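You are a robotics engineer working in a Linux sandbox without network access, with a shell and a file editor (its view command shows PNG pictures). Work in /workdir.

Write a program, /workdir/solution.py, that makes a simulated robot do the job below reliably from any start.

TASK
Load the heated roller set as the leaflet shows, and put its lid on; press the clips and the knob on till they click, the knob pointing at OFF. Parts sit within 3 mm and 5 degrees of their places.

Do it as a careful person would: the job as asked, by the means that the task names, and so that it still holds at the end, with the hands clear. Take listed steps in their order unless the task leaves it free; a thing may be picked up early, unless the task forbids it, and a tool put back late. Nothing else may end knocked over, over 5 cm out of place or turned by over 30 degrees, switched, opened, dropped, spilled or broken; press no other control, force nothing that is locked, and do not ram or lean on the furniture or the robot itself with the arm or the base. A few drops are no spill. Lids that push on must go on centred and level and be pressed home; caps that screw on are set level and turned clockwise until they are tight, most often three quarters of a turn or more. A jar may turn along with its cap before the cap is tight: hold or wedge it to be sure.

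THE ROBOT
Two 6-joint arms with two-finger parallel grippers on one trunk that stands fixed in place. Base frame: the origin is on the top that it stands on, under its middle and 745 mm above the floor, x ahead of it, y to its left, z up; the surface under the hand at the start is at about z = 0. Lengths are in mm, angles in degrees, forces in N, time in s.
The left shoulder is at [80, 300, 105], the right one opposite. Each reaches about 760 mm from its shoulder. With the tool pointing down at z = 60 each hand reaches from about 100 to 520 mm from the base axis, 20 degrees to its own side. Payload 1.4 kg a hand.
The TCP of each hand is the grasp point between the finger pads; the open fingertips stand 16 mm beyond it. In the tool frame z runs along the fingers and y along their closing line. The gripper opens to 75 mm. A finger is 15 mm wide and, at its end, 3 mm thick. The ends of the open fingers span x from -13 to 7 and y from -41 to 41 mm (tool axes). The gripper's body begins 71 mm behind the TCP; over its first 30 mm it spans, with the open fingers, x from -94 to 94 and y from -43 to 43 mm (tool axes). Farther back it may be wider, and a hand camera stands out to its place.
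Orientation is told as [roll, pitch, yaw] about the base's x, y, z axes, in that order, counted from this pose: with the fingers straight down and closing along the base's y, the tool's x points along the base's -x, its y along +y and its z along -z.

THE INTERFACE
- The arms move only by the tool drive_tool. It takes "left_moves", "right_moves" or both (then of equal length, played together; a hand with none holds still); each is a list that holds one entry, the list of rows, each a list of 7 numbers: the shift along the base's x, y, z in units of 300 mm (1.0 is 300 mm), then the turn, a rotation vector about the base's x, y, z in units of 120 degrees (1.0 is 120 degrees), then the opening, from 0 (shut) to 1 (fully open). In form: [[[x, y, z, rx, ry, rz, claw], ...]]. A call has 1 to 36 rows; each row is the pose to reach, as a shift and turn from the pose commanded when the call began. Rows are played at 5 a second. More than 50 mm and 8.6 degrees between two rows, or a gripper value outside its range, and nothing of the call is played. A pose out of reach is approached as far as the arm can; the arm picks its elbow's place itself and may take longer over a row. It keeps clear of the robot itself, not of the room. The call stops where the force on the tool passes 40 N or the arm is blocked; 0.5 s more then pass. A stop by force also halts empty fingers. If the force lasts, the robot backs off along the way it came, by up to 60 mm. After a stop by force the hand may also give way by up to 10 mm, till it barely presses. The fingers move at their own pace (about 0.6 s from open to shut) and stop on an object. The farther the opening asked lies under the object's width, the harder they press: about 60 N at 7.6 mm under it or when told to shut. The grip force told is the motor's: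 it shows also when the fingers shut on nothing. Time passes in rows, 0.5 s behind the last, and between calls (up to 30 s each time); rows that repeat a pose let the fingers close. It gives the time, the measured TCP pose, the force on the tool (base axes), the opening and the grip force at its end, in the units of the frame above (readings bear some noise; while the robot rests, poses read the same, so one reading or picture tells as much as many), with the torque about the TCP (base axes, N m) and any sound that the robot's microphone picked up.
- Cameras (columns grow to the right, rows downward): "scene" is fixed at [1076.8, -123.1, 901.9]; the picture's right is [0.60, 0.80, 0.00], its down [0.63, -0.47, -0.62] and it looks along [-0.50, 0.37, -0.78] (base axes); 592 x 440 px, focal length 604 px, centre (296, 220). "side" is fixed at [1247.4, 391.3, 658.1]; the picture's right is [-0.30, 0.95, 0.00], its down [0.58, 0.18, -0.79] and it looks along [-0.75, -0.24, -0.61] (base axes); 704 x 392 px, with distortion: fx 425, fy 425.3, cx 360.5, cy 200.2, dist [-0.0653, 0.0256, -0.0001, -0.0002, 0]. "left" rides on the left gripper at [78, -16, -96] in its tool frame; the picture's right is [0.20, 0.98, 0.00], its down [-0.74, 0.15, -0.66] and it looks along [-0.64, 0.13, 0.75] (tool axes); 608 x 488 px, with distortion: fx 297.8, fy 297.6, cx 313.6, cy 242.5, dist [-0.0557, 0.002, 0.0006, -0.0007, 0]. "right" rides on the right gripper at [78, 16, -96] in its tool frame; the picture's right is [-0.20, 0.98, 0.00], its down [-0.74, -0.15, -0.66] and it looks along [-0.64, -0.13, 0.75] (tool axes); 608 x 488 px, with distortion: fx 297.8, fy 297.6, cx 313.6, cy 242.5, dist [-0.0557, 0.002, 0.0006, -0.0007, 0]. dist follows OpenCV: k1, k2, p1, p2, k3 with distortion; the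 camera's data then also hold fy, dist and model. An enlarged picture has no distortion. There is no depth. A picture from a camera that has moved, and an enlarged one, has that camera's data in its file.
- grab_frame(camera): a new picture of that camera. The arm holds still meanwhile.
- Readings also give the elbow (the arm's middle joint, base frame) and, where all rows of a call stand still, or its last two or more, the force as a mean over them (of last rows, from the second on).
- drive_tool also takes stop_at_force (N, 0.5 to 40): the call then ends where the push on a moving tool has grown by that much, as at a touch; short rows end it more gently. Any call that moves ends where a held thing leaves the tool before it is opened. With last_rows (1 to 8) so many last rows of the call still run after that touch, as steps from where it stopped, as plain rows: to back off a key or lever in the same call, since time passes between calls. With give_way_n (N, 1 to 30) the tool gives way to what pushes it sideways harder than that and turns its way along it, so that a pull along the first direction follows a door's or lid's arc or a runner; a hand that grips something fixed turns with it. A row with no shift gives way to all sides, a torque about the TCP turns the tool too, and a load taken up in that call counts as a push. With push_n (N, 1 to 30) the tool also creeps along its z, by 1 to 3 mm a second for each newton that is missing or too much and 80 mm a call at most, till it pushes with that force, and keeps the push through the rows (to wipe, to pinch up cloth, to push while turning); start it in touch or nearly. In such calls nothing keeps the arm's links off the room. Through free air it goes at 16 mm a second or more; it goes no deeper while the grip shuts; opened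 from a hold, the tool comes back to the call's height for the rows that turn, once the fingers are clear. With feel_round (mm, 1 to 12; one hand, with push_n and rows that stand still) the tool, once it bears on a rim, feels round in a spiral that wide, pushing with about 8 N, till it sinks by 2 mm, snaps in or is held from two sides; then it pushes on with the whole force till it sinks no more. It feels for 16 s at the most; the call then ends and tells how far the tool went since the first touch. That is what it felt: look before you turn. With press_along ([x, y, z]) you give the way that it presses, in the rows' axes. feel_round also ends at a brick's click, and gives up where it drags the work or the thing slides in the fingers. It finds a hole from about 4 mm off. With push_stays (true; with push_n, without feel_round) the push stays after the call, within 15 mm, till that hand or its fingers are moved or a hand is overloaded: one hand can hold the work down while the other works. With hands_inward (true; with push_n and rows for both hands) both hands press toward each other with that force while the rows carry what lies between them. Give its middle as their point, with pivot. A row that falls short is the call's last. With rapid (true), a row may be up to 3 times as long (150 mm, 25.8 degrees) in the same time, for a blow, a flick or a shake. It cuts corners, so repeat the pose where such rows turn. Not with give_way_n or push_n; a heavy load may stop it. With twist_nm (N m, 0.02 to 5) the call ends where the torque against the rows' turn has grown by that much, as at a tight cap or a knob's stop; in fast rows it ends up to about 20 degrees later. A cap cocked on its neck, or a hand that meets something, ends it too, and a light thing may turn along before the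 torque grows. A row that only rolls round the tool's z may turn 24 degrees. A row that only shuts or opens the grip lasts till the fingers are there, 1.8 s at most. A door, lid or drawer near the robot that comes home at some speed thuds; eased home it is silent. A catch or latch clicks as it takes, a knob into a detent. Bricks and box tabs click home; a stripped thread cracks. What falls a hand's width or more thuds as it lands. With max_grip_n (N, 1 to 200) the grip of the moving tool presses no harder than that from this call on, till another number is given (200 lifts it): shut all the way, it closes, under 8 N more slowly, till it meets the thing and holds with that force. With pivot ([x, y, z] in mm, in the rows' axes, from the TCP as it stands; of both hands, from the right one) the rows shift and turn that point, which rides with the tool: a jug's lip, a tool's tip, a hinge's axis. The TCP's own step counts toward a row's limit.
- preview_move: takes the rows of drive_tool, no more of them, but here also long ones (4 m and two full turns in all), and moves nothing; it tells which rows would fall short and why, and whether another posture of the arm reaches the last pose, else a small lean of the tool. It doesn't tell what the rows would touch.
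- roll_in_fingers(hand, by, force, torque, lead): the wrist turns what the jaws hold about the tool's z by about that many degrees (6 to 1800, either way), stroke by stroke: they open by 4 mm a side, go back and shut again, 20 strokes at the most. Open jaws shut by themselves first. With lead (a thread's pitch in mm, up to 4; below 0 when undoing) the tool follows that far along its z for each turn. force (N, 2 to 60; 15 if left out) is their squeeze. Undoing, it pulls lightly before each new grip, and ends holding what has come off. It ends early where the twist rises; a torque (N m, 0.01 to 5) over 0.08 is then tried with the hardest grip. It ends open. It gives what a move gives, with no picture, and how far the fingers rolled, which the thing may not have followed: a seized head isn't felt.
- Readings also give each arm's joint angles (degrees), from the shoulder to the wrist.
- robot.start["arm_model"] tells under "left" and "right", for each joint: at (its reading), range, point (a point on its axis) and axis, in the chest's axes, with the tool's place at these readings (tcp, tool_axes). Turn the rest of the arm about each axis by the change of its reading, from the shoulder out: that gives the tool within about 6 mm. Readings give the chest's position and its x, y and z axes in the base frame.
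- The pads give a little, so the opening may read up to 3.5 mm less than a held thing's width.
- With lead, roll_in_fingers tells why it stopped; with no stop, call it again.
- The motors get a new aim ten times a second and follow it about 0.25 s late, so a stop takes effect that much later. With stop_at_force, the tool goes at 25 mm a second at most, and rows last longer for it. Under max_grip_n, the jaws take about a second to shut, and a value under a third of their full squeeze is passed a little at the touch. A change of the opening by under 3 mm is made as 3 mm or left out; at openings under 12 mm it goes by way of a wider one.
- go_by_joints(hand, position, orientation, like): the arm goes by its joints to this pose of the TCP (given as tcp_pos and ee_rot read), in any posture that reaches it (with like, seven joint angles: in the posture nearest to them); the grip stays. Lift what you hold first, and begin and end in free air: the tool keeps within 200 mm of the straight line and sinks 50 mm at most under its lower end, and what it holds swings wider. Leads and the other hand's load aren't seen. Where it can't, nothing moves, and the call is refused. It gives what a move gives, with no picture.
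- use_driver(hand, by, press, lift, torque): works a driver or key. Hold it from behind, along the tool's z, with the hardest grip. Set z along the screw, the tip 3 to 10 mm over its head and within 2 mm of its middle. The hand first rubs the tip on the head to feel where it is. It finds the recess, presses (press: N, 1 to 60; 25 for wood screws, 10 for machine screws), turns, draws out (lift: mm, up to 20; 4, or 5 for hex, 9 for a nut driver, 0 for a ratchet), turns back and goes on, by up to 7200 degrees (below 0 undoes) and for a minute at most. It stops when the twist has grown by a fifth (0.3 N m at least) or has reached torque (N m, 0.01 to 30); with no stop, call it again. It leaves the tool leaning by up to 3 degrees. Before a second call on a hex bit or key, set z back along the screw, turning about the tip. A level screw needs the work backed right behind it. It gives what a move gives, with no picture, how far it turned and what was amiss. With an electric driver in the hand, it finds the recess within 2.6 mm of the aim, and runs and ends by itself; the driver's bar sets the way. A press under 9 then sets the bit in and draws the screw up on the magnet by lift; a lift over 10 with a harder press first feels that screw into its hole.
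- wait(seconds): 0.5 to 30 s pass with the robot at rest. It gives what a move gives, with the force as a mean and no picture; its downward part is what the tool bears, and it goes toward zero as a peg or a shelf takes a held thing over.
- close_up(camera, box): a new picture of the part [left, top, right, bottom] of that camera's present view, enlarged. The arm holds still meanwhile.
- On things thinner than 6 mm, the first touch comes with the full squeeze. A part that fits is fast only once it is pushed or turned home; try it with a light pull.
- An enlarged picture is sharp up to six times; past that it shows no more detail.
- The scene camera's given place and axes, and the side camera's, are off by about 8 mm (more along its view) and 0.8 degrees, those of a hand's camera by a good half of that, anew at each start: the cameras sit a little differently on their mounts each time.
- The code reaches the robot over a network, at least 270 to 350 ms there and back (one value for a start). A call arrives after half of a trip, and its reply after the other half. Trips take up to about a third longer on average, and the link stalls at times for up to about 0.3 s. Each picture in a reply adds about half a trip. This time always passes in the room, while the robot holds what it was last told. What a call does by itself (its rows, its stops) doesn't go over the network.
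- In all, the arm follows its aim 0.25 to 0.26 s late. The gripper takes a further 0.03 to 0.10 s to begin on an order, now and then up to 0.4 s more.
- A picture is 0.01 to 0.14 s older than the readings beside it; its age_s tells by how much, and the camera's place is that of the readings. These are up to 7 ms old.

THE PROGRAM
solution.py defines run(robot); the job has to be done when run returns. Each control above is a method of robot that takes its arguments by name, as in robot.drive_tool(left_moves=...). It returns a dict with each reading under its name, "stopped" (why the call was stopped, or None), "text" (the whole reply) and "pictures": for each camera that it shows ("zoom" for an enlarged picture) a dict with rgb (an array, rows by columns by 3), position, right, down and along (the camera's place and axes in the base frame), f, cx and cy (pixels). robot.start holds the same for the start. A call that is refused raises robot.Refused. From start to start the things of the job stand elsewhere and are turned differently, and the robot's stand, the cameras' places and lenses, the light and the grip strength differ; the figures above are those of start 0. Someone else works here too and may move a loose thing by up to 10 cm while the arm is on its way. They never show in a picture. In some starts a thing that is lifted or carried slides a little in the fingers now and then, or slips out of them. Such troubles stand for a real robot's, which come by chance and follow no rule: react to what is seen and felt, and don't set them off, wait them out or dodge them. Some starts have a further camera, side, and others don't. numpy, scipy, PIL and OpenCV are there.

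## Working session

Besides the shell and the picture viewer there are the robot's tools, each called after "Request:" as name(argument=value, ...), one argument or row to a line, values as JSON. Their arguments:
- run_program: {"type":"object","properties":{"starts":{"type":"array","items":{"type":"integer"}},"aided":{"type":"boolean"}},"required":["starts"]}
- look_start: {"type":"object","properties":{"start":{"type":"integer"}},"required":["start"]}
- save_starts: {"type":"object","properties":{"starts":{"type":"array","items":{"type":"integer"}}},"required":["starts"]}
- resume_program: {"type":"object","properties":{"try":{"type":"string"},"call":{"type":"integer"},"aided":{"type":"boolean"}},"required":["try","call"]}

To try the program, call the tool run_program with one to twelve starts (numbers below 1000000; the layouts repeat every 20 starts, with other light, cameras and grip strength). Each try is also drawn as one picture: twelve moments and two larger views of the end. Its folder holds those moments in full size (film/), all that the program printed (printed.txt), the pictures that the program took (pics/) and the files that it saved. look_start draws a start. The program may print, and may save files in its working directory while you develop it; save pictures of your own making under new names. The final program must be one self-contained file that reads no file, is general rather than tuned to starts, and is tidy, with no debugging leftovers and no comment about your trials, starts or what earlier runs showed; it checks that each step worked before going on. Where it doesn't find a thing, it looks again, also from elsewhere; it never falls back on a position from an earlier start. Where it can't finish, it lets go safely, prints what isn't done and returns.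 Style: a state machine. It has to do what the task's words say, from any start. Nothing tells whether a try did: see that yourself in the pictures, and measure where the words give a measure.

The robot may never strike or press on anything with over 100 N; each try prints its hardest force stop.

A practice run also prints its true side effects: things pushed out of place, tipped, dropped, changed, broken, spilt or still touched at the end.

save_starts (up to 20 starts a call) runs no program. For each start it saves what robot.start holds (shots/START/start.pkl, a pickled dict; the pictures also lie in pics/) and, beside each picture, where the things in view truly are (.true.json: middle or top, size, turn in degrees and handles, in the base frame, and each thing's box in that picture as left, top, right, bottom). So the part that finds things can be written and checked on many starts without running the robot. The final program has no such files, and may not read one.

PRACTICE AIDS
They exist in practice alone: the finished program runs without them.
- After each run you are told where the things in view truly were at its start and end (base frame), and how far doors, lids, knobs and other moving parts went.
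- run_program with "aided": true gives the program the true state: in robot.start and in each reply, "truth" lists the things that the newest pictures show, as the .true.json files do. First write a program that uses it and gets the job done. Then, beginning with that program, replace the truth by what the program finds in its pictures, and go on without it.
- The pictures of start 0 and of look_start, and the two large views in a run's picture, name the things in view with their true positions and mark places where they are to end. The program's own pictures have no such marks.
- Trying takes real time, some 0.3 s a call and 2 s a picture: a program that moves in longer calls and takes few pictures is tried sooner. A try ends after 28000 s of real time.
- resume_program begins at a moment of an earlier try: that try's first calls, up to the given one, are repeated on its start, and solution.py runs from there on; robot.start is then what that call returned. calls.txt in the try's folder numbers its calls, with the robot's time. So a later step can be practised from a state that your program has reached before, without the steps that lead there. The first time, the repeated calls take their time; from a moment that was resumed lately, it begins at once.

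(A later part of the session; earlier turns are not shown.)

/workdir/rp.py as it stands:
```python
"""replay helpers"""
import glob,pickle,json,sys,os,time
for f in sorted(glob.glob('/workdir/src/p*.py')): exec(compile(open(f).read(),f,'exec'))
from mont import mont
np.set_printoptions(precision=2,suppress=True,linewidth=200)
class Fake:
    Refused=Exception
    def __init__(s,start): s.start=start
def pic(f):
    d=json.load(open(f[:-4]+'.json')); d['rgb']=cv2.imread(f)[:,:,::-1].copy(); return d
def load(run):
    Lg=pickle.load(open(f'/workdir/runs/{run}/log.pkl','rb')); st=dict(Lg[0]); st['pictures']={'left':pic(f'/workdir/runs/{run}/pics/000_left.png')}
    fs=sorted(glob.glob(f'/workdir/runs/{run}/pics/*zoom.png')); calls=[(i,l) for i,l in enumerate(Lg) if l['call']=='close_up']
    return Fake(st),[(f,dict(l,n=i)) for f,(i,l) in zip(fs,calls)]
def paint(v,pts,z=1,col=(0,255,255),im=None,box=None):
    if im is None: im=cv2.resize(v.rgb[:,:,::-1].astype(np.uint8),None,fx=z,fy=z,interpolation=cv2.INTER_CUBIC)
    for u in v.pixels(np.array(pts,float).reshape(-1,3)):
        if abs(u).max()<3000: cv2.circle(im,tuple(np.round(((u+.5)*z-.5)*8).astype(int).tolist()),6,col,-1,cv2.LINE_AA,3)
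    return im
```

```bash
cd /workdir && wc -l src/*.py exp/*.py sim.py && ls runs | tail -20
```

```text
  130 src/p1_kin.py
  128 src/p2_arm.py
  203 src/p3_vision.py
  243 src/p4_things.py
  195 src/p5_calibration.py
  227 src/p6_pilot.py
  305 src/p7_task.py
   28 exp/e8.py
   43 exp/log.py
   89 sim.py
 1591 total
004_start15
004_start4
004_start6
005_start13
006_start15
007_start15
007_start16
007_start17
008_start15
008_start16
008_start17
009_start15
010_start16
011_start16
012_start16
013_start16
014_start14
014_start19
015_start14
015_start19
```

```bash
cd /workdir && cat src/p1_kin.py src/p2_arm.py
```

```text
"""Loads the heated roller set with the left arm: rollers, clips, knob, lid.

Lengths are in mm, angles in degrees and forces in N.
"""
from functools import cached_property, partial
from itertools import product

import cv2
import numpy as np
from scipy.spatial.transform import Rotation

X, Y, Z = np.eye(3)


def turn(axis, degrees):
    """Rotation matrices about the x, y or z axis (0, 1, 2)."""
    angle = np.radians(degrees)
    i, j = (axis + 1) % 3, (axis + 2) % 3
    m = np.zeros(np.shape(angle) + (3, 3))
    m[..., axis, axis] = 1
    m[..., i, i] = m[..., j, j] = np.cos(angle)
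    m[..., j, i] = np.sin(angle)
    m[..., i, j] = -np.sin(angle)
    return m


def spin(vector):
    """Rotation matrix of a rotation vector."""
    return cv2.Rodrigues(np.radians(np.asarray(vector, float)))[0]


def spin_of(matrix):
    return Rotation.from_matrix(matrix).as_rotvec(degrees=True)


def hand_axes(heading, lean, roll=0.0):
    """Tool axes with the fingers leaning toward a heading and the camera under them."""
    return turn(2, heading) @ turn(1, 180 - np.asarray(lean, float)) @ turn(2, roll)


def bearing(vector):
    return np.degrees(np.arctan2(vector[1], vector[0]))


def wrap(degrees, period=360):
    return (degrees + period / 2) % period - period / 2


def norm(vectors):
    return np.linalg.norm(vectors, axis=-1)


class Kinematics:
    """Closed-form kinematics of the left arm, measured off the robot's own model."""

    USED = [0, 1, 3, 4, 5, 6]
    MASSES = np.array([1.2, 1.0, 0.45, 1.1])

    def __init__(self, start):
        model = start["arm_model"]["left"]
        at = np.array(model["at"])[self.USED]
        chest = np.array(start["chest position"])
        points = np.array(model["point"])[self.USED] + chest
        self.limits = np.array(model["range"])[self.USED]
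        self.base = points[0] * [1, 1, 0]
        flat = (points - self.base) @ turn(2, -at[0])
        self.shoulder = flat[1] * [1, 0, 1]
        upper, fore, wrist = np.diff(flat[1:5], axis=0)
        self.bend = bearing(fore[[2, 0]]) - at[1] - at[2]
        along = turn(1, at[1:4].sum())[:, 2]
        self.links = np.array([norm(upper), norm(fore), wrist @ along])
        pivot = self.base + turn(2, -at[0]) @ (flat[3] + self.links[2] * along)
        self.tool = np.array(model["tool_axes"]) @ (np.array(model["tcp"]) + chest - pivot)
        self.limits[2, 0] = 3 - self.bend

    def chain(self, q):
        """The six joints' points and axes, and the tool's place and axes."""
        yaw = turn(2, -q[..., 0])
        pitch = np.cumsum(q[..., 1:4], -1) + [0, self.bend, 0]
        steps = self.links[:, None] * turn(1, pitch)[..., 2]
        flat = np.concatenate([0 * steps[..., :1, :], np.cumsum(steps, -2)], -2) + self.shoulder
        joints = self.base + flat @ np.swapaxes(yaw, -1, -2)
        wrist = yaw @ turn(1, pitch[..., 2])
        axes = wrist @ turn(0, 90 - q[..., 4]) @ turn(2, -q[..., 5])
        side = yaw[..., 1]
        lines = np.stack([-yaw[..., 2], side, side, side, -wrist[..., 0], -axes[..., 2]], -2)
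        points = joints[..., [0, 0, 1, 2, 3, 3], :]
        points[..., 0, :] = self.base
        return points, lines, joints[..., 3, :] + axes @ self.tool, axes

    def pose(self, q):
        return self.chain(q)[2:]

    def jacobian(self, q, point=None):
        """Shift of a point on the tool, and the tool's turn, for a degree of each joint."""
        points, lines, place, _ = self.chain(q)
        point = place if point is None else point
        return np.vstack([np.radians(np.cross(lines, point - points)).T, lines.T])

    def weight(self, q):
        """The torque of the arm's own weight about each joint, in N m."""
        points, lines, _, axes = self.chain(q)
        middles = np.stack([points[..., 1:3, :].mean(-2), points[..., 2:4, :].mean(-2),
                            points[..., 4, :], points[..., 4, :] + 40 * axes[..., 2]], -2)
        arms = middles[..., None, :, :] - points[..., :, None, :]
        levers = (np.cross(arms, -Z) * lines[..., :, None, :]).sum(-1)
        carried = np.arange(4) >= np.array([0, 0, 1, 2, 3, 3])[:, None]
        return 0.00981 * (levers * carried) @ self.MASSES

    def solve(self, place, axes, margin=0):
        """Joint angles for tool poses, and by how much (mm or degrees) each is out of reach."""
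        pivot = place - axes @ self.tool - self.base
        yaw = -np.degrees(np.arctan2(pivot[..., 1], pivot[..., 0]))
        m = turn(2, yaw) @ axes
        pitch = np.degrees(np.arctan2(m[..., 0, 2], m[..., 2, 2]))
        pitch = wrap(pitch - 150) + 150
        upper, fore, wrist = self.links
        out = norm(pivot[..., :2]) - self.shoulder[0] - wrist * np.sin(np.radians(pitch))
        up = pivot[..., 2] - self.shoulder[2] - wrist * np.cos(np.radians(pitch))
        span = np.hypot(out, up)
        elbow = np.arccos(np.clip((span ** 2 - upper ** 2 - fore ** 2) / (2 * upper * fore), -1, 1))
        elbow = np.maximum(elbow, np.radians(self.limits[2, 0] + self.bend + margin))
        reached = np.array([fore * np.sin(elbow), upper + fore * np.cos(elbow)])
        shoulder = np.degrees(np.arctan2(out, up) - np.arctan2(*reached))
        elbow = np.degrees(elbow) - self.bend
        q = np.stack([yaw, shoulder, elbow, pitch - shoulder - elbow,
                      90 + np.degrees(np.arcsin(np.clip(m[..., 1, 2], -1, 1))),
                      -np.degrees(np.arctan2(m[..., 1, 0], m[..., 1, 1]))], -1)
        kept = np.clip(q, *self.limits.T)
        return kept, abs(span - np.hypot(*reached)) + abs(q - kept).max(-1)


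class Interrupted(Exception):
    """A step did not go as planned; the state machine decides what comes next."""


class Arm:
    """Drives the soft joints, adding to each aim what friction will take off it.

    All joint angles here are readings, not true angles.
    """

    STIFFNESS = np.radians([80, 80, 80, 10, 10, 10])
    FRICTION = np.array([[0.6, 0.25, 0.05, 1.0, 1.1, 0.8], [0.6, 0.75, 0.5, 1.0, 1.1, 0.8]])
    FRICTION_PER_LOAD = np.array([0, 0.13, 0.15, 0.2, 0.2, 0.2])
    SCATTER = np.array([0.07, 0.2, 0.35, 0.25, 0.12, 0.13])
    LAG_ROWS = np.array([0.3, 0.3, 0.3, 0.7, 0.7, 0.7])
    MAX_OPENING = 75.0

    def __init__(self, robot):
        self.robot = robot
        self.kin = Kinematics(robot.start)
        self.friction = self.FRICTION.copy()
        self.opening, self.payload = self.MAX_OPENING, 0.0
        self.clicked = False
        self.read(robot.start)
        self.aim = self.q
        self.aim_known = False

    def read(self, reply):
        self.width = reply["left_gripper_width"]
        self.force = np.array(reply["left_contact_force"])
        self.reply = reply
        self.clicked |= "click" in reply["text"].lower()
        rough = np.array(reply["left_joint angles"])[self.kin.USED]
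        self.q = self.sharpen(rough, reply["left_tcp_pos"], self.kin.pose(rough)[1], 1.0)

    def sharpen(self, q, place, axes, trust):
        """Joint angles near q that fit a reported tool pose."""
        for _ in range(2):
            now, now_axes = self.kin.pose(q)
            scale = np.repeat([0.3, 1 / trust], 3)
            jacobian = self.kin.jacobian(q) * scale[:, None]
            miss = np.r_[place - now, spin_of(axes @ now_axes.T)] * scale
            q = q + np.linalg.solve(jacobian.T @ jacobian + 0.3 * np.eye(6), jacobian.T @ miss)
        return q

    def strides(self, path, shift):
        """The length of each step of a joint path in rows that shift the tool so far at most."""
        places, axes = self.kin.pose(path)
        swings = norm(spin_of(axes[1:] @ np.swapaxes(axes[:-1], 1, 2)))
        return np.maximum(norm(np.diff(places, axis=0)) / shift, swings / 7.2)

    def send(self, aims):
        """Plays joint aims as rows; returns why the arm was stopped, if it was."""
        rows = [self.aim]
        for aim in np.clip(aims, *self.kin.limits.T):
            parts = int(3.5 * self.strides(np.linspace(rows[-1], aim, 5), 42).max()) + 1
            rows += list(np.linspace(rows[-1], aim, parts + 1)[1:])
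        for first in range(1, len(rows), 36):
            chunk = np.array(rows[first:first + 36])
            origin, origin_axes = self.kin.pose(self.aim)
            places, axes = self.kin.pose(chunk)
            table = np.c_[(places - origin) / 300, spin_of(axes @ origin_axes.T) / 120,
                          np.full(len(chunk), self.opening / self.MAX_OPENING)]
            self.read(self.robot.drive_tool(left_moves=[table.tolist()]))
            self.aim = chunk[-1]
            if self.reply["stopped"]:
                self.aim, self.aim_known = self.q, False
                return self.reply["stopped"]
        return None

    def anchor(self, q):
        """Goes to q by an absolute order, after which the aim is known again."""
        place, axes = self.kin.pose(q)
        angles = Rotation.from_matrix(axes @ turn(1, 180)).as_euler("xyz", degrees=True)
        self.read(self.robot.go_by_joints(hand="left", position=place.tolist(),
                                          orientation=angles.tolist()))
        self.aim, self.aim_known = q, True

    def load(self):
        """The torque that the arm's weight and the motors leave on each joint's friction."""
        return self.kin.weight(self.q) - self.STIFFNESS * (self.aim - self.q)

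    def offsets(self, q, ways, push):
        """What to add to the aim for joints to slide their ways (0: to rest) and to push."""
        grown = self.FRICTION_PER_LOAD * abs(self.kin.weight(q))
        rising, falling = self.friction[0] + grown, self.friction[1] + grown
        points, lines, place, _ = self.kin.chain(q)
        torque = np.cross(lines, place[..., None, :] - points) @ (push + self.payload * Z) / 1000
        return (rising - falling) / 2 + ways * (rising + falling) / 2 + torque / self.STIFFNESS

    def follow(self, path, push=0 * Z, learn=False):
        """Follows joint angles, one row each, and comes to rest with the joints unstrained.

        In free air it may learn from how far each joint fell short.
        """
        path = np.vstack([self.q, path])
        steps = np.diff(path, axis=0)
        way, run, ways = np.zeros(6), np.zeros(6), []
        for step in steps:
            run = np.where(step * run > 0, run + step, step)
            way = np.where(abs(run) > 0.05, np.sign(run), way)
            ways.append(way)
        leads = self.LAG_ROWS * (steps[1:] + steps[:-1]) / 2
        rows = np.vstack([path[0], path[1:-1] + leads, [path[-1]] * 4])
        ways = np.array([ways[0], *ways, way, way, 0 * way])
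        stopped = self.send(rows + self.offsets(rows, ways, push))
        if learn and not stopped:
            joints = np.flatnonzero(abs(run) > (0.05 if len(steps) == 1 else 1))
            short = np.clip((path[-1] - self.q) * way, -0.6, 0.6)
            stuck = (self.q - path[0]) * way < 0.04
            gain = np.where(stuck, 1, 0.35 if len(steps) == 1 else 0.15)
            self.friction[(way[joints] < 0).astype(int), joints] += (gain * short)[joints]
        return stopped

    def paced(self, path, speed, ease=False):
        """Resamples a dense joint path into rows, at a tool speed in mm a row."""
        total = np.r_[0, np.cumsum(self.strides(path, speed) + 1e-6)]
        shares = np.ones(int(np.ceil(total[-1] + ease)))
        if ease:
            shares[-2:] = [0.65, 0.3][-len(shares):]
        marks = np.cumsum(shares) / shares.sum() * total[-1]
        return np.stack([np.interp(marks, total, joint) for joint in path.T], -1)

    def grip(self, opening):
        self.opening = float(np.clip(opening, 0, self.MAX_OPENING))
        self.send([self.aim])
```

```bash
cd /workdir && cat src/p3_vision.py src/p4_things.py
```

```text
PURPLE, PINK, TEAL, BRIGHT, DARK, ANY = range(6)
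HUES = (268, 338, 176)


class View:
    """An undistorted picture of the hand camera, with the arm's state when it was taken."""

    def __init__(self, picture, q, load, width):
        self.rgb = picture["rgb"].astype(np.float32)
        self.focal = picture["f"]
        self.centre = np.array([picture["cx"], picture["cy"]]) - 0.5
        self.size = np.array(self.rgb.shape[1::-1])
        self.q, self.load, self.width = q, load, width
        self.place = self.axes = self.tool = self.free = None

    def pixels(self, points):
        local = (points - self.place) @ self.axes
        return local[..., :2] / np.maximum(local[..., 2:], 1) * self.focal + self.centre

    def rays(self, pixels):
        flat = (pixels - self.centre) / self.focal
        return np.concatenate([flat, np.ones_like(flat[..., :1])], -1) @ self.axes.T

    @staticmethod
    def sample(image, pixels):
        grid = pixels.astype(np.float32).reshape(len(pixels), -1, 2)
        values = cv2.remap(image, grid[..., 0], grid[..., 1], cv2.INTER_LINEAR)
        return values.reshape(pixels.shape[:-1] + image.shape[2:])

    def shows(self, points):
        """Which points lie in the picture and clear of the gripper."""
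        return self.sample(self.free, self.pixels(points)[:, None])[:, 0] > 0.99

    def mask(self, outlines):
        """Marks the picture as free but for its margin and some convex bodies."""
        self.free = np.zeros(self.rgb.shape[:2], np.float32)
        self.free[5:-5, 5:-5] = 1
        for corners in outlines:
            hull = cv2.convexHull(np.int32(self.pixels(corners)))
            cv2.fillConvexPoly(self.free, hull, 0)
            cv2.polylines(self.free, [hull], True, 0, 7)

    @cached_property
    def colours(self):
        """How much each pixel looks purple, pink and teal, from 0 to 1."""
        rgb = cv2.GaussianBlur(self.rgb, (0, 0), 1.2)
        coarse = rgb[::6, ::6].reshape(-1, 3)
        grey = (coarse.min(1) > 0.72 * coarse.max(1)) & (abs(coarse.mean(1) - 150) < 95)
        cast = np.median(coarse[grey] / coarse[grey].mean(1)[:, None], 0) if grey.any() else 1
        hue, chroma, value = cv2.split(cv2.cvtColor(np.float32(rgb / cast), cv2.COLOR_RGB2HSV))
        vivid = np.clip((chroma * value / (value + 12) - 0.14) / 0.14, 0, 1)
        return np.dstack([vivid * np.clip((32 - abs(wrap(hue - middle))) / 12, 0, 1)
                          for middle in HUES])

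    @cached_property
    def traits(self):
        """One picture for each kind of edge, higher on the edge's inner side."""
        light = 2 * np.log(cv2.GaussianBlur(self.rgb.max(2), (0, 0), 0.8) + 10)
        return [*cv2.split(self.colours), light, -light - 3 * self.colours.max(2)]

    def normals(self, edges):
        """The edges' outward normals in the picture."""
        at = self.pixels(edges[:, :3])
        along, outward = (self.pixels(edges[:, :3] + 0.1 * edges[:, k:k + 3]) - at for k in (3, 6))
        normal = along[:, ::-1] * [-1, 1] / (norm(along)[:, None] + 1e-12)
        return normal * np.where((normal * outward).sum(1) < 0, -1, 1)[:, None]

    def votes(self, edges, shifts, gap):
        """How well the edges show when moved by each shift, judged a gap to either side."""
        edges = edges[edges[:, 9] != ANY]
        at = self.pixels(edges[:, :3] + shifts[:, None])
        depth = max((edges[:, :3].mean(0) - self.place) @ self.axes[:, 2], 40)
        across = self.normals(edges) * max(1.5, gap * self.focal / depth)
        drop = np.zeros(at.shape[:2])
        for kind in np.unique(edges[:, 9]).astype(int):
            these = edges[:, 9] == kind
            drop[:, these] = (self.sample(self.traits[kind], at[:, these] - across[these])
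                              - self.sample(self.traits[kind], at[:, these] + across[these]))
        return (np.clip(drop, -0.5, 1) * self.sample(self.free, at)).mean(1)

    def measure(self, edges, reach):
        """Looks for each edge across its predicted place.

        Gives the edges' normals in the picture, where each was found, and whether it was.
        """
        at, normal = self.pixels(edges[:, :3]), self.normals(edges)
        along = normal[:, ::-1] * [-1, 1]
        reach = np.broadcast_to(reach, len(edges))
        far = int(np.ceil(reach.max()))
        steps = np.arange(-far - 3, far + 4)
        line = at[:, None] + steps[:, None] * normal[:, None]
        profile = sum(self.sample(self.rgb, line + k * along[:, None]) for k in (-1, 0, 1)) / 3
        red, green, blue = np.moveaxis(profile, -1, 0)
        total = red + green + blue + 30
        light = 0.7 * np.log(total)
        traits = np.stack([3 * (blue - green) / total, 2 * (red - green) / total,
                           2.4 * (green - red) / total, light, -light], -1)
        drops = traits[:, 2:-4] - traits[:, 4:-2]
        drops = np.dstack([drops, norm(drops[..., :4])])
        each = np.arange(len(edges))
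        drops = drops[each, :, edges[:, 9].astype(int)]
        share = abs(steps[3:-3]) / (reach[:, None] + 0.5)
        best = (drops * (1 - 0.5 * share ** 2) * (share < 1)).argmax(1)
        window = profile[each[:, None], best[:, None] + np.arange(7)]
        inner, outer = window[:, :2].mean(1), window[:, 5:].mean(1)
        contrast = (inner - outer)[:, None]
        mix = ((window - outer[:, None]) * contrast).sum(-1) / ((contrast ** 2).sum(-1) + 1e-6)
        offset = best - far + np.clip(np.clip(mix[:, 1:6], -0.2, 1.2).sum(1) - 2.5, -1.5, 1.5)
        return normal, at + offset[:, None] * normal, drops[each, best] > 0.06

    def misses(self, points, normals, found):
        """How far points lie from their found edges in pixels, and that distance's gradient."""
        local = (points - self.place) @ self.axes
        slope = np.c_[normals, -(normals * local[:, :2]).sum(1) / local[:, 2]]
        gradient = (slope * self.focal / local[:, 2:]) @ self.axes.T
        return ((self.pixels(points) - found) * normals).sum(1), gradient


def edge_rows(points, along, outward, kind):
    """Edge samples, one a row: point, direction, outward normal, kind of contrast."""
    return np.c_[points, points * 0 + along, points * 0 + outward, np.full(len(points), kind)]


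def circle(middle, radius, count, kind):
    outward = turn(2, np.arange(count) * 360 / count)[..., 0]
    return edge_rows(middle + radius * outward, np.cross(Z, outward), outward, kind)


def segment(start, end, outward, count, kind):
    start, end = np.array(start, float), np.array(end, float)
    points = np.linspace(start, end, 2 * count + 1)[1::2]
    return edge_rows(points, (end - start) / norm(end - start), outward, kind)


def rim(middle, radius, count, kind, eye, facing):
    """The part of a cylinder's top (facing 1) or bottom (-1) rim that outlines it."""
    edges = circle(middle, radius, count, kind)
    side_seen = ((eye - edges[:, :3]) * edges[:, 6:9]).sum(1) > 0
    edges[:, 8] = facing
    return edges[side_seen != ((eye[2] - middle[2]) * facing > 0)]


def prism(profile, half, spacing, kind, eye):
    """The outline of an anticlockwise profile in x and z, drawn out along y."""
    corners = np.insert(np.array(profile, float), 1, 0, axis=1)
    sides = np.roll(corners, -1, axis=0) - corners
    normals = np.cross(Y, sides) / norm(sides)[:, None]
    seen = ((eye - corners) * normals).sum(1) > 0
    edges = []
    for i, (corner, side, normal) in enumerate(zip(corners, sides, normals)):
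        if seen[i] != seen[i - 1]:
            edges.append(segment(corner - half * Y, corner + half * Y, normal + normals[i - 1],
                                 int(2 * half / spacing), kind))
        for end in (-1, 1):
            if side[2] and seen[i] != (eye[1] * end > half):
                start = corner + end * half * Y
                edges.append(segment(start, start + side, normal + end * Y,
                                     int(norm(side) / spacing), kind))
    return np.vstack(edges)


def flanks(foot, radius, height, count, kind, eye):
    """The two outlines of an upright cylinder, as seen from the eye."""
    sight = (eye - foot)[:2]
    half = np.degrees(np.arccos(min(1, radius / (norm(sight) + 1e-9))))
    sides = turn(2, bearing(sight) + np.array([half, -half]))[..., 0]
    return np.vstack([segment(foot + radius * side, foot + radius * side + height * Z,
                              side, count, kind) for side in sides])


def box(x, y, z):
    """A solid from its spans: middle, half sizes, and whether it is round."""
    spans = np.array([x, y, z], float)
    return np.r_[spans.mean(1), np.ptp(spans, axis=1) / 2, 0]


def cylinder(x, y, radius, z):
    return np.array([x, y, np.mean(z), radius, radius, np.ptp(z) / 2, 1])


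def distances(points, solids):
    """Signed distance from points to the nearest of some solids."""
    offset = abs(points[..., None, :] - solids[:, :3])
    is_round = solids[:, 6] > 0
    offset[..., is_round, 0] = norm(offset[..., is_round, :2])
    offset[..., is_round, 1] = -1e3
    offset -= solids[:, 3:6]
    return (norm(np.maximum(offset, 0)) + np.minimum(offset.max(-1), 0)).min(-1)


def shaded(points, eye, solids, grow):
    """Which points have one of the solids, grown by some mm, between them and the eye."""
    half = np.maximum(solids[:, 3:6] + grow, 0.05)
    start, way = points[:, None] - solids[:, :3], (eye - points)[:, None] + 1e-9
    faces = np.stack([(-half - start) / way, (half - start) / way])
    a, b = (way[..., :2] ** 2).sum(-1), (start * way)[..., :2].sum(-1)
    root = np.sqrt(np.maximum(b * b - a * ((start[..., :2] ** 2).sum(-1) - half[:, 0] ** 2), 0))
    is_round = solids[:, 6] > 0
    enter = np.maximum(faces.min(0).max(-1), np.where(is_round, (-b - root) / a, 0))
    leave = np.minimum(faces.max(0).min(-1), np.where(is_round, (root - b) / a, 1))
    return (np.minimum(leave, 1) > np.maximum(enter, 0)).any(1)


MAT = 9.0


class Pose:
    """A place and axes, or a batch of them."""

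    def __init__(self, place=0 * Z, axes=np.eye(3)):
        self.place, self.axes = np.array(place, float), np.array(axes, float)

    def local(self, points):
        return (points - self.place) @ self.axes

    def world(self, points):
        return self.place + (self.axes @ np.asarray(points, float)[..., None])[..., 0]

    def __matmul__(self, other):
        return Pose(self.world(other.place), self.axes @ other.axes)

    def __add__(self, shift):
        return Pose(self.place + shift, self.axes)

    def inverse(self):
        return Pose(-self.place @ self.axes, self.axes.T)

    def move_to(self, pose):
        self.place, self.axes = pose.place.copy(), pose.axes.copy()


class Thing(Pose):
    """A rigid thing: its pose, its solids and the edges by which it is seen."""

    def __init__(self, solids):
        super().__init__()
        self.solids = np.array(solids)
        self.carrier = self.hold = None

    def edges(self, eye):
        """The edges seen from an eye, all in the thing's own axes."""
        raise NotImplementedError

    def attach(self, carrier):
        """From now on the thing moves with the carrier, or with nothing."""
        self.carrier, self.hold = carrier, carrier and carrier.inverse() @ self

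    def world_edges(self, view):
        edges = self.edges(self.local(view.place))
        edges[:, :9] = (edges[:, :9].reshape(-1, 3, 3) @ self.axes.T).reshape(-1, 9)
        edges[:, :3] += self.place
        return edges

    def seen_edges(self, view, things):
        edges = self.world_edges(view)
        return edges[self.in_sight(edges[:, :3], view, things)]

    def in_sight(self, points, view, things):
        seen = view.shows(points) if len(points) else np.zeros(0, bool)
        for other in things:
            if other is not self and seen.any():
                seen[seen] = ~shaded(other.local(points[seen]), other.local(view.place),
                                     other.solids, 0.8)
        return seen

    def distances(self, points):
        return distances(self.local(points), self.solids)

    @cached_property
    def bounds(self):
        """The lowest and the highest corner of a box round the solids."""
        middles, halves = self.solids[:, :3], self.solids[:, 3:6]
        return np.array([(middles - halves).min(0), (middles + halves).max(0)])

    @cached_property
    def skin(self):
        """Points spread over the solids' surfaces."""
        points = []
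        for solid in self.solids:
            counts = np.clip(solid[3:6] // 6 + 2, 3, 9).astype(int)
            grid = np.array(list(product(*(np.linspace(-1, 1, count) for count in counts))))
            grid = grid[abs(grid).max(1) == 1]
            if solid[6]:
                grid[:, :2] /= np.maximum(norm(grid[:, :2]), 1)[:, None]
            points.append(solid[:3] + grid * solid[3:6])
        return np.vstack(points)


class Heater(Thing):
    """Its origin is on the table under its middle; x runs from the rail to the far posts."""

    DECK, POST_TOP = 51.2, 96.0
    POSTS = np.array([[[-40 + 52 * i, 52 * (size - 1), 51.2] for i in range(4)]
                      for size in range(3)])
    POST_RADII, RING_RADII = (8, 6.5, 5), (19.9, 17, 13.9)
    SLOTS = np.array([[-118, y, 51.2] for y in (-72, -38, -4, 30)])
    SPINDLE = np.array([-118, 72, 51.4])

    def __init__(self):
        super().__init__(
            [box((-155, 155), (-95, 95), (MAT, 51)), cylinder(*self.SPINDLE[:2], 3, (51, 63)),
             box((-120.5, -115.5), (-89, 47), (51, 69))]
            + [box((-126, -110), (y - 3.5, y + 3.5), (51, 72)) for y in range(-89, 48, 34)]
            + [box((x - 1.5, x + 1.5), (-87, 87), (51, 56)) for x in (-71, 147)]
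            + [box((-72, 148), (y - 1.5, y + 1.5), (51, 56)) for y in (-85, 85)]
            + [cylinder(x, y, self.POST_RADII[size], (51, self.POST_TOP - 1))
               for size in range(3) for x, y, _ in self.POSTS[size]])

    def edges(self, eye):
        edges = [circle(self.SPINDLE, 8.3, 16, DARK)]
        for size, row in enumerate(self.POSTS):
            radius = self.POST_RADII[size]
            for post in row:
                edges += [circle(post, self.RING_RADII[size], 24, size),
                          flanks(post + 8 * Z, radius, 33, 4, ANY, eye)]
        edges = np.vstack(edges)
        near = norm(eye - edges[:, :3]) < min(450, 5 * (eye[2] - self.DECK))
        return edges[near & ~shaded(edges[:, :3], eye, self.solids, -0.5)]


class Part(Thing):
    """A loose thing that goes on the heater; its origin is the middle of its foot."""

    colour = DARK
    SYMMETRY, TWIST = 360, 0.8
    RESTING = np.array([5, 5, 1, 0.4, 0.4, 10])

    def stands_out(self, edges, view, things):
        """Which edges are in sight and not seen against a part of the same colour."""
        seen = self.in_sight(edges[:, :3], view, things)
        beyond = edges[:, :3] + 2 * (edges[:, :3] - view.place)
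        for other in things:
            if other is not self and isinstance(other, Part) and other.colour == self.colour:
                seen &= ~shaded(other.local(edges[:, :3]), other.local(beyond), other.solids, 1.5)
        return seen

    def fit(self, view, things, spread=RESTING, frame=np.eye(3), reach=5.0):
        """Moves the part to where its edges show, if they do.

        The spread tells how far it may be off along and about the frame's axes.
        Gives the share of the edges in sight that fit, and the share that is in sight.
        """
        before, middle = Pose(self.place, self.axes), self.world(self.bounds.mean(0))
        basis = np.kron(np.eye(2), frame) * spread
        scale = view.focal / max((middle - view.place) @ view.axes[:, 2], 40)
        state, fitting, in_sight = np.zeros(6), 0, 0
        for limit in np.maximum(reach * scale * np.array([1, 0.5, 0.25, 0]), 2.5):
            edges = self.world_edges(view)
            seen = self.stands_out(edges, view, things)
            fitting, in_sight = 0, seen.mean()
            if seen.sum() < 12:
                break
            normals, found, strong = view.measure(edges[seen], limit)
            if strong.sum() < 8:
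                break
            own_points = self.local(edges[seen][strong, :3])
            for _ in range(3):
                points = self.world(own_points)
                miss, gradient = view.misses(points, normals[strong], found[strong])
                rows = twist_rows(points - middle, gradient) @ basis
                weighted = rows.T * edge_weights(miss, gradient, limit)
                state = np.linalg.solve(np.eye(6) + weighted @ rows,
                                        weighted @ (rows @ state - miss))
                shift, swing = np.split(basis @ state, 2)
                self.place = middle + shift + spin(swing) @ (before.place - middle)
                self.axes = spin(swing) @ before.axes
            fitting = (abs(miss) < 0.7 + 0.4 * norm(gradient)).sum() / seen.sum()
        if fitting < 0.55 or state @ state > 25:
            self.move_to(before)
            return min(fitting, 0.5), in_sight
        return fitting, in_sight

    def hunt(self, view, middle, half, cell, step):
        """Sets the part on its best-showing pose in a square of places; gives its score."""
        span = np.arange(-half, half + 0.01, cell)
        shifts = np.array(list(product(span, span, [0])))
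        best = (-1, None)
        for heading in range(0, self.SYMMETRY, step):
            self.move_to(Pose(middle, turn(2, heading)))
            scores = view.votes(self.world_edges(view), shifts, 0.8 * cell)
            if scores.max() > best[0]:
                best = (scores.max(), self + shifts[scores.argmax()])
        self.move_to(best[1])
        return best[0]


class Roller(Part):
    SYMMETRY = 10
    HEIGHT = 62.0
    GRASP, LEANS, SPINS = np.array([0, 0, 52]), range(20, 73, 4), range(0, 360, 10)
    RELEASE, DEEPEST, SHALLOWEST = 10, 4, 30

    def __init__(self, size):
        self.colour, self.radius = size, 16.5 - 3 * size
        self.width = 2 * self.radius
        self.name = ("large", "medium", "small")[size] + " roller"
        super().__init__([cylinder(0, 0, self.radius, (0, self.HEIGHT))])

    def edges(self, eye):
        top = self.HEIGHT * Z
        edges = [rim(top, self.radius, 24, self.colour, eye, 1),
                 rim(0 * Z, self.radius, 24, self.colour, eye, -1),
                 flanks(9 * Z, self.radius - 1.2, 42, 9, self.colour, eye)]
        if eye[2] - self.HEIGHT > 0.35 * norm(eye[:2]):
            edges.append(circle(top, 3.1, 8, BRIGHT))
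        return np.vstack(edges)


class Clip(Part):
    """Its jaws face each other along x; the slot between them runs along y."""

    name, width = "clip", 24.0
    SYMMETRY = 180
    GRASP, LEANS, SPINS = np.array([-4, 0, 33]), range(16, 61, 4), (0, 180)
    RELEASE, DEEPEST, SHALLOWEST = 3, 6, 12
    PROFILE = [(10.4, 0), (10.4, 9), (8.5, 17), (8.25, 36),
               (-8.25, 36), (-8.5, 17), (-10.4, 9), (-10.4, 0)]

    def __init__(self):
        super().__init__([box((-10, 10), (-12, 12), (0, 14)), box((-8.4, 8.4), (-12, 12), (14, 36))])

    def edges(self, eye):
        return prism(self.PROFILE, 12, 2.5, DARK, eye)


class Knob(Part):
    """Its pointer lies along x."""

    name, width = "knob", 26.5
    HEIGHT, RADIUS, TWIST = 18.0, 13.2, 4
    GRASP, LEANS, SPINS = np.array([-2, 0, 21]), (12, 16), range(0, 360, 10)
    RELEASE, DEEPEST, SHALLOWEST = 8, 4, 4

    def __init__(self):
        super().__init__([cylinder(0, 0, self.RADIUS, (0, self.HEIGHT))])

    def edges(self, eye):
        top = self.HEIGHT * Z
        return np.vstack(
            [rim(top, self.RADIUS, 28, DARK, eye, 1), rim(0 * Z, self.RADIUS, 28, DARK, eye, -1),
             flanks(Z, self.RADIUS, 16, 4, DARK, eye),
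             segment(top + [1.3, -1, 0], top + [1.3, 1, 0], -X, 2, BRIGHT)]
            + [segment(top + [2, 1.2 * side, 0], top + [12, 1.2 * side, 0], side * Y, 8, BRIGHT)
               for side in (-1, 1)])
```

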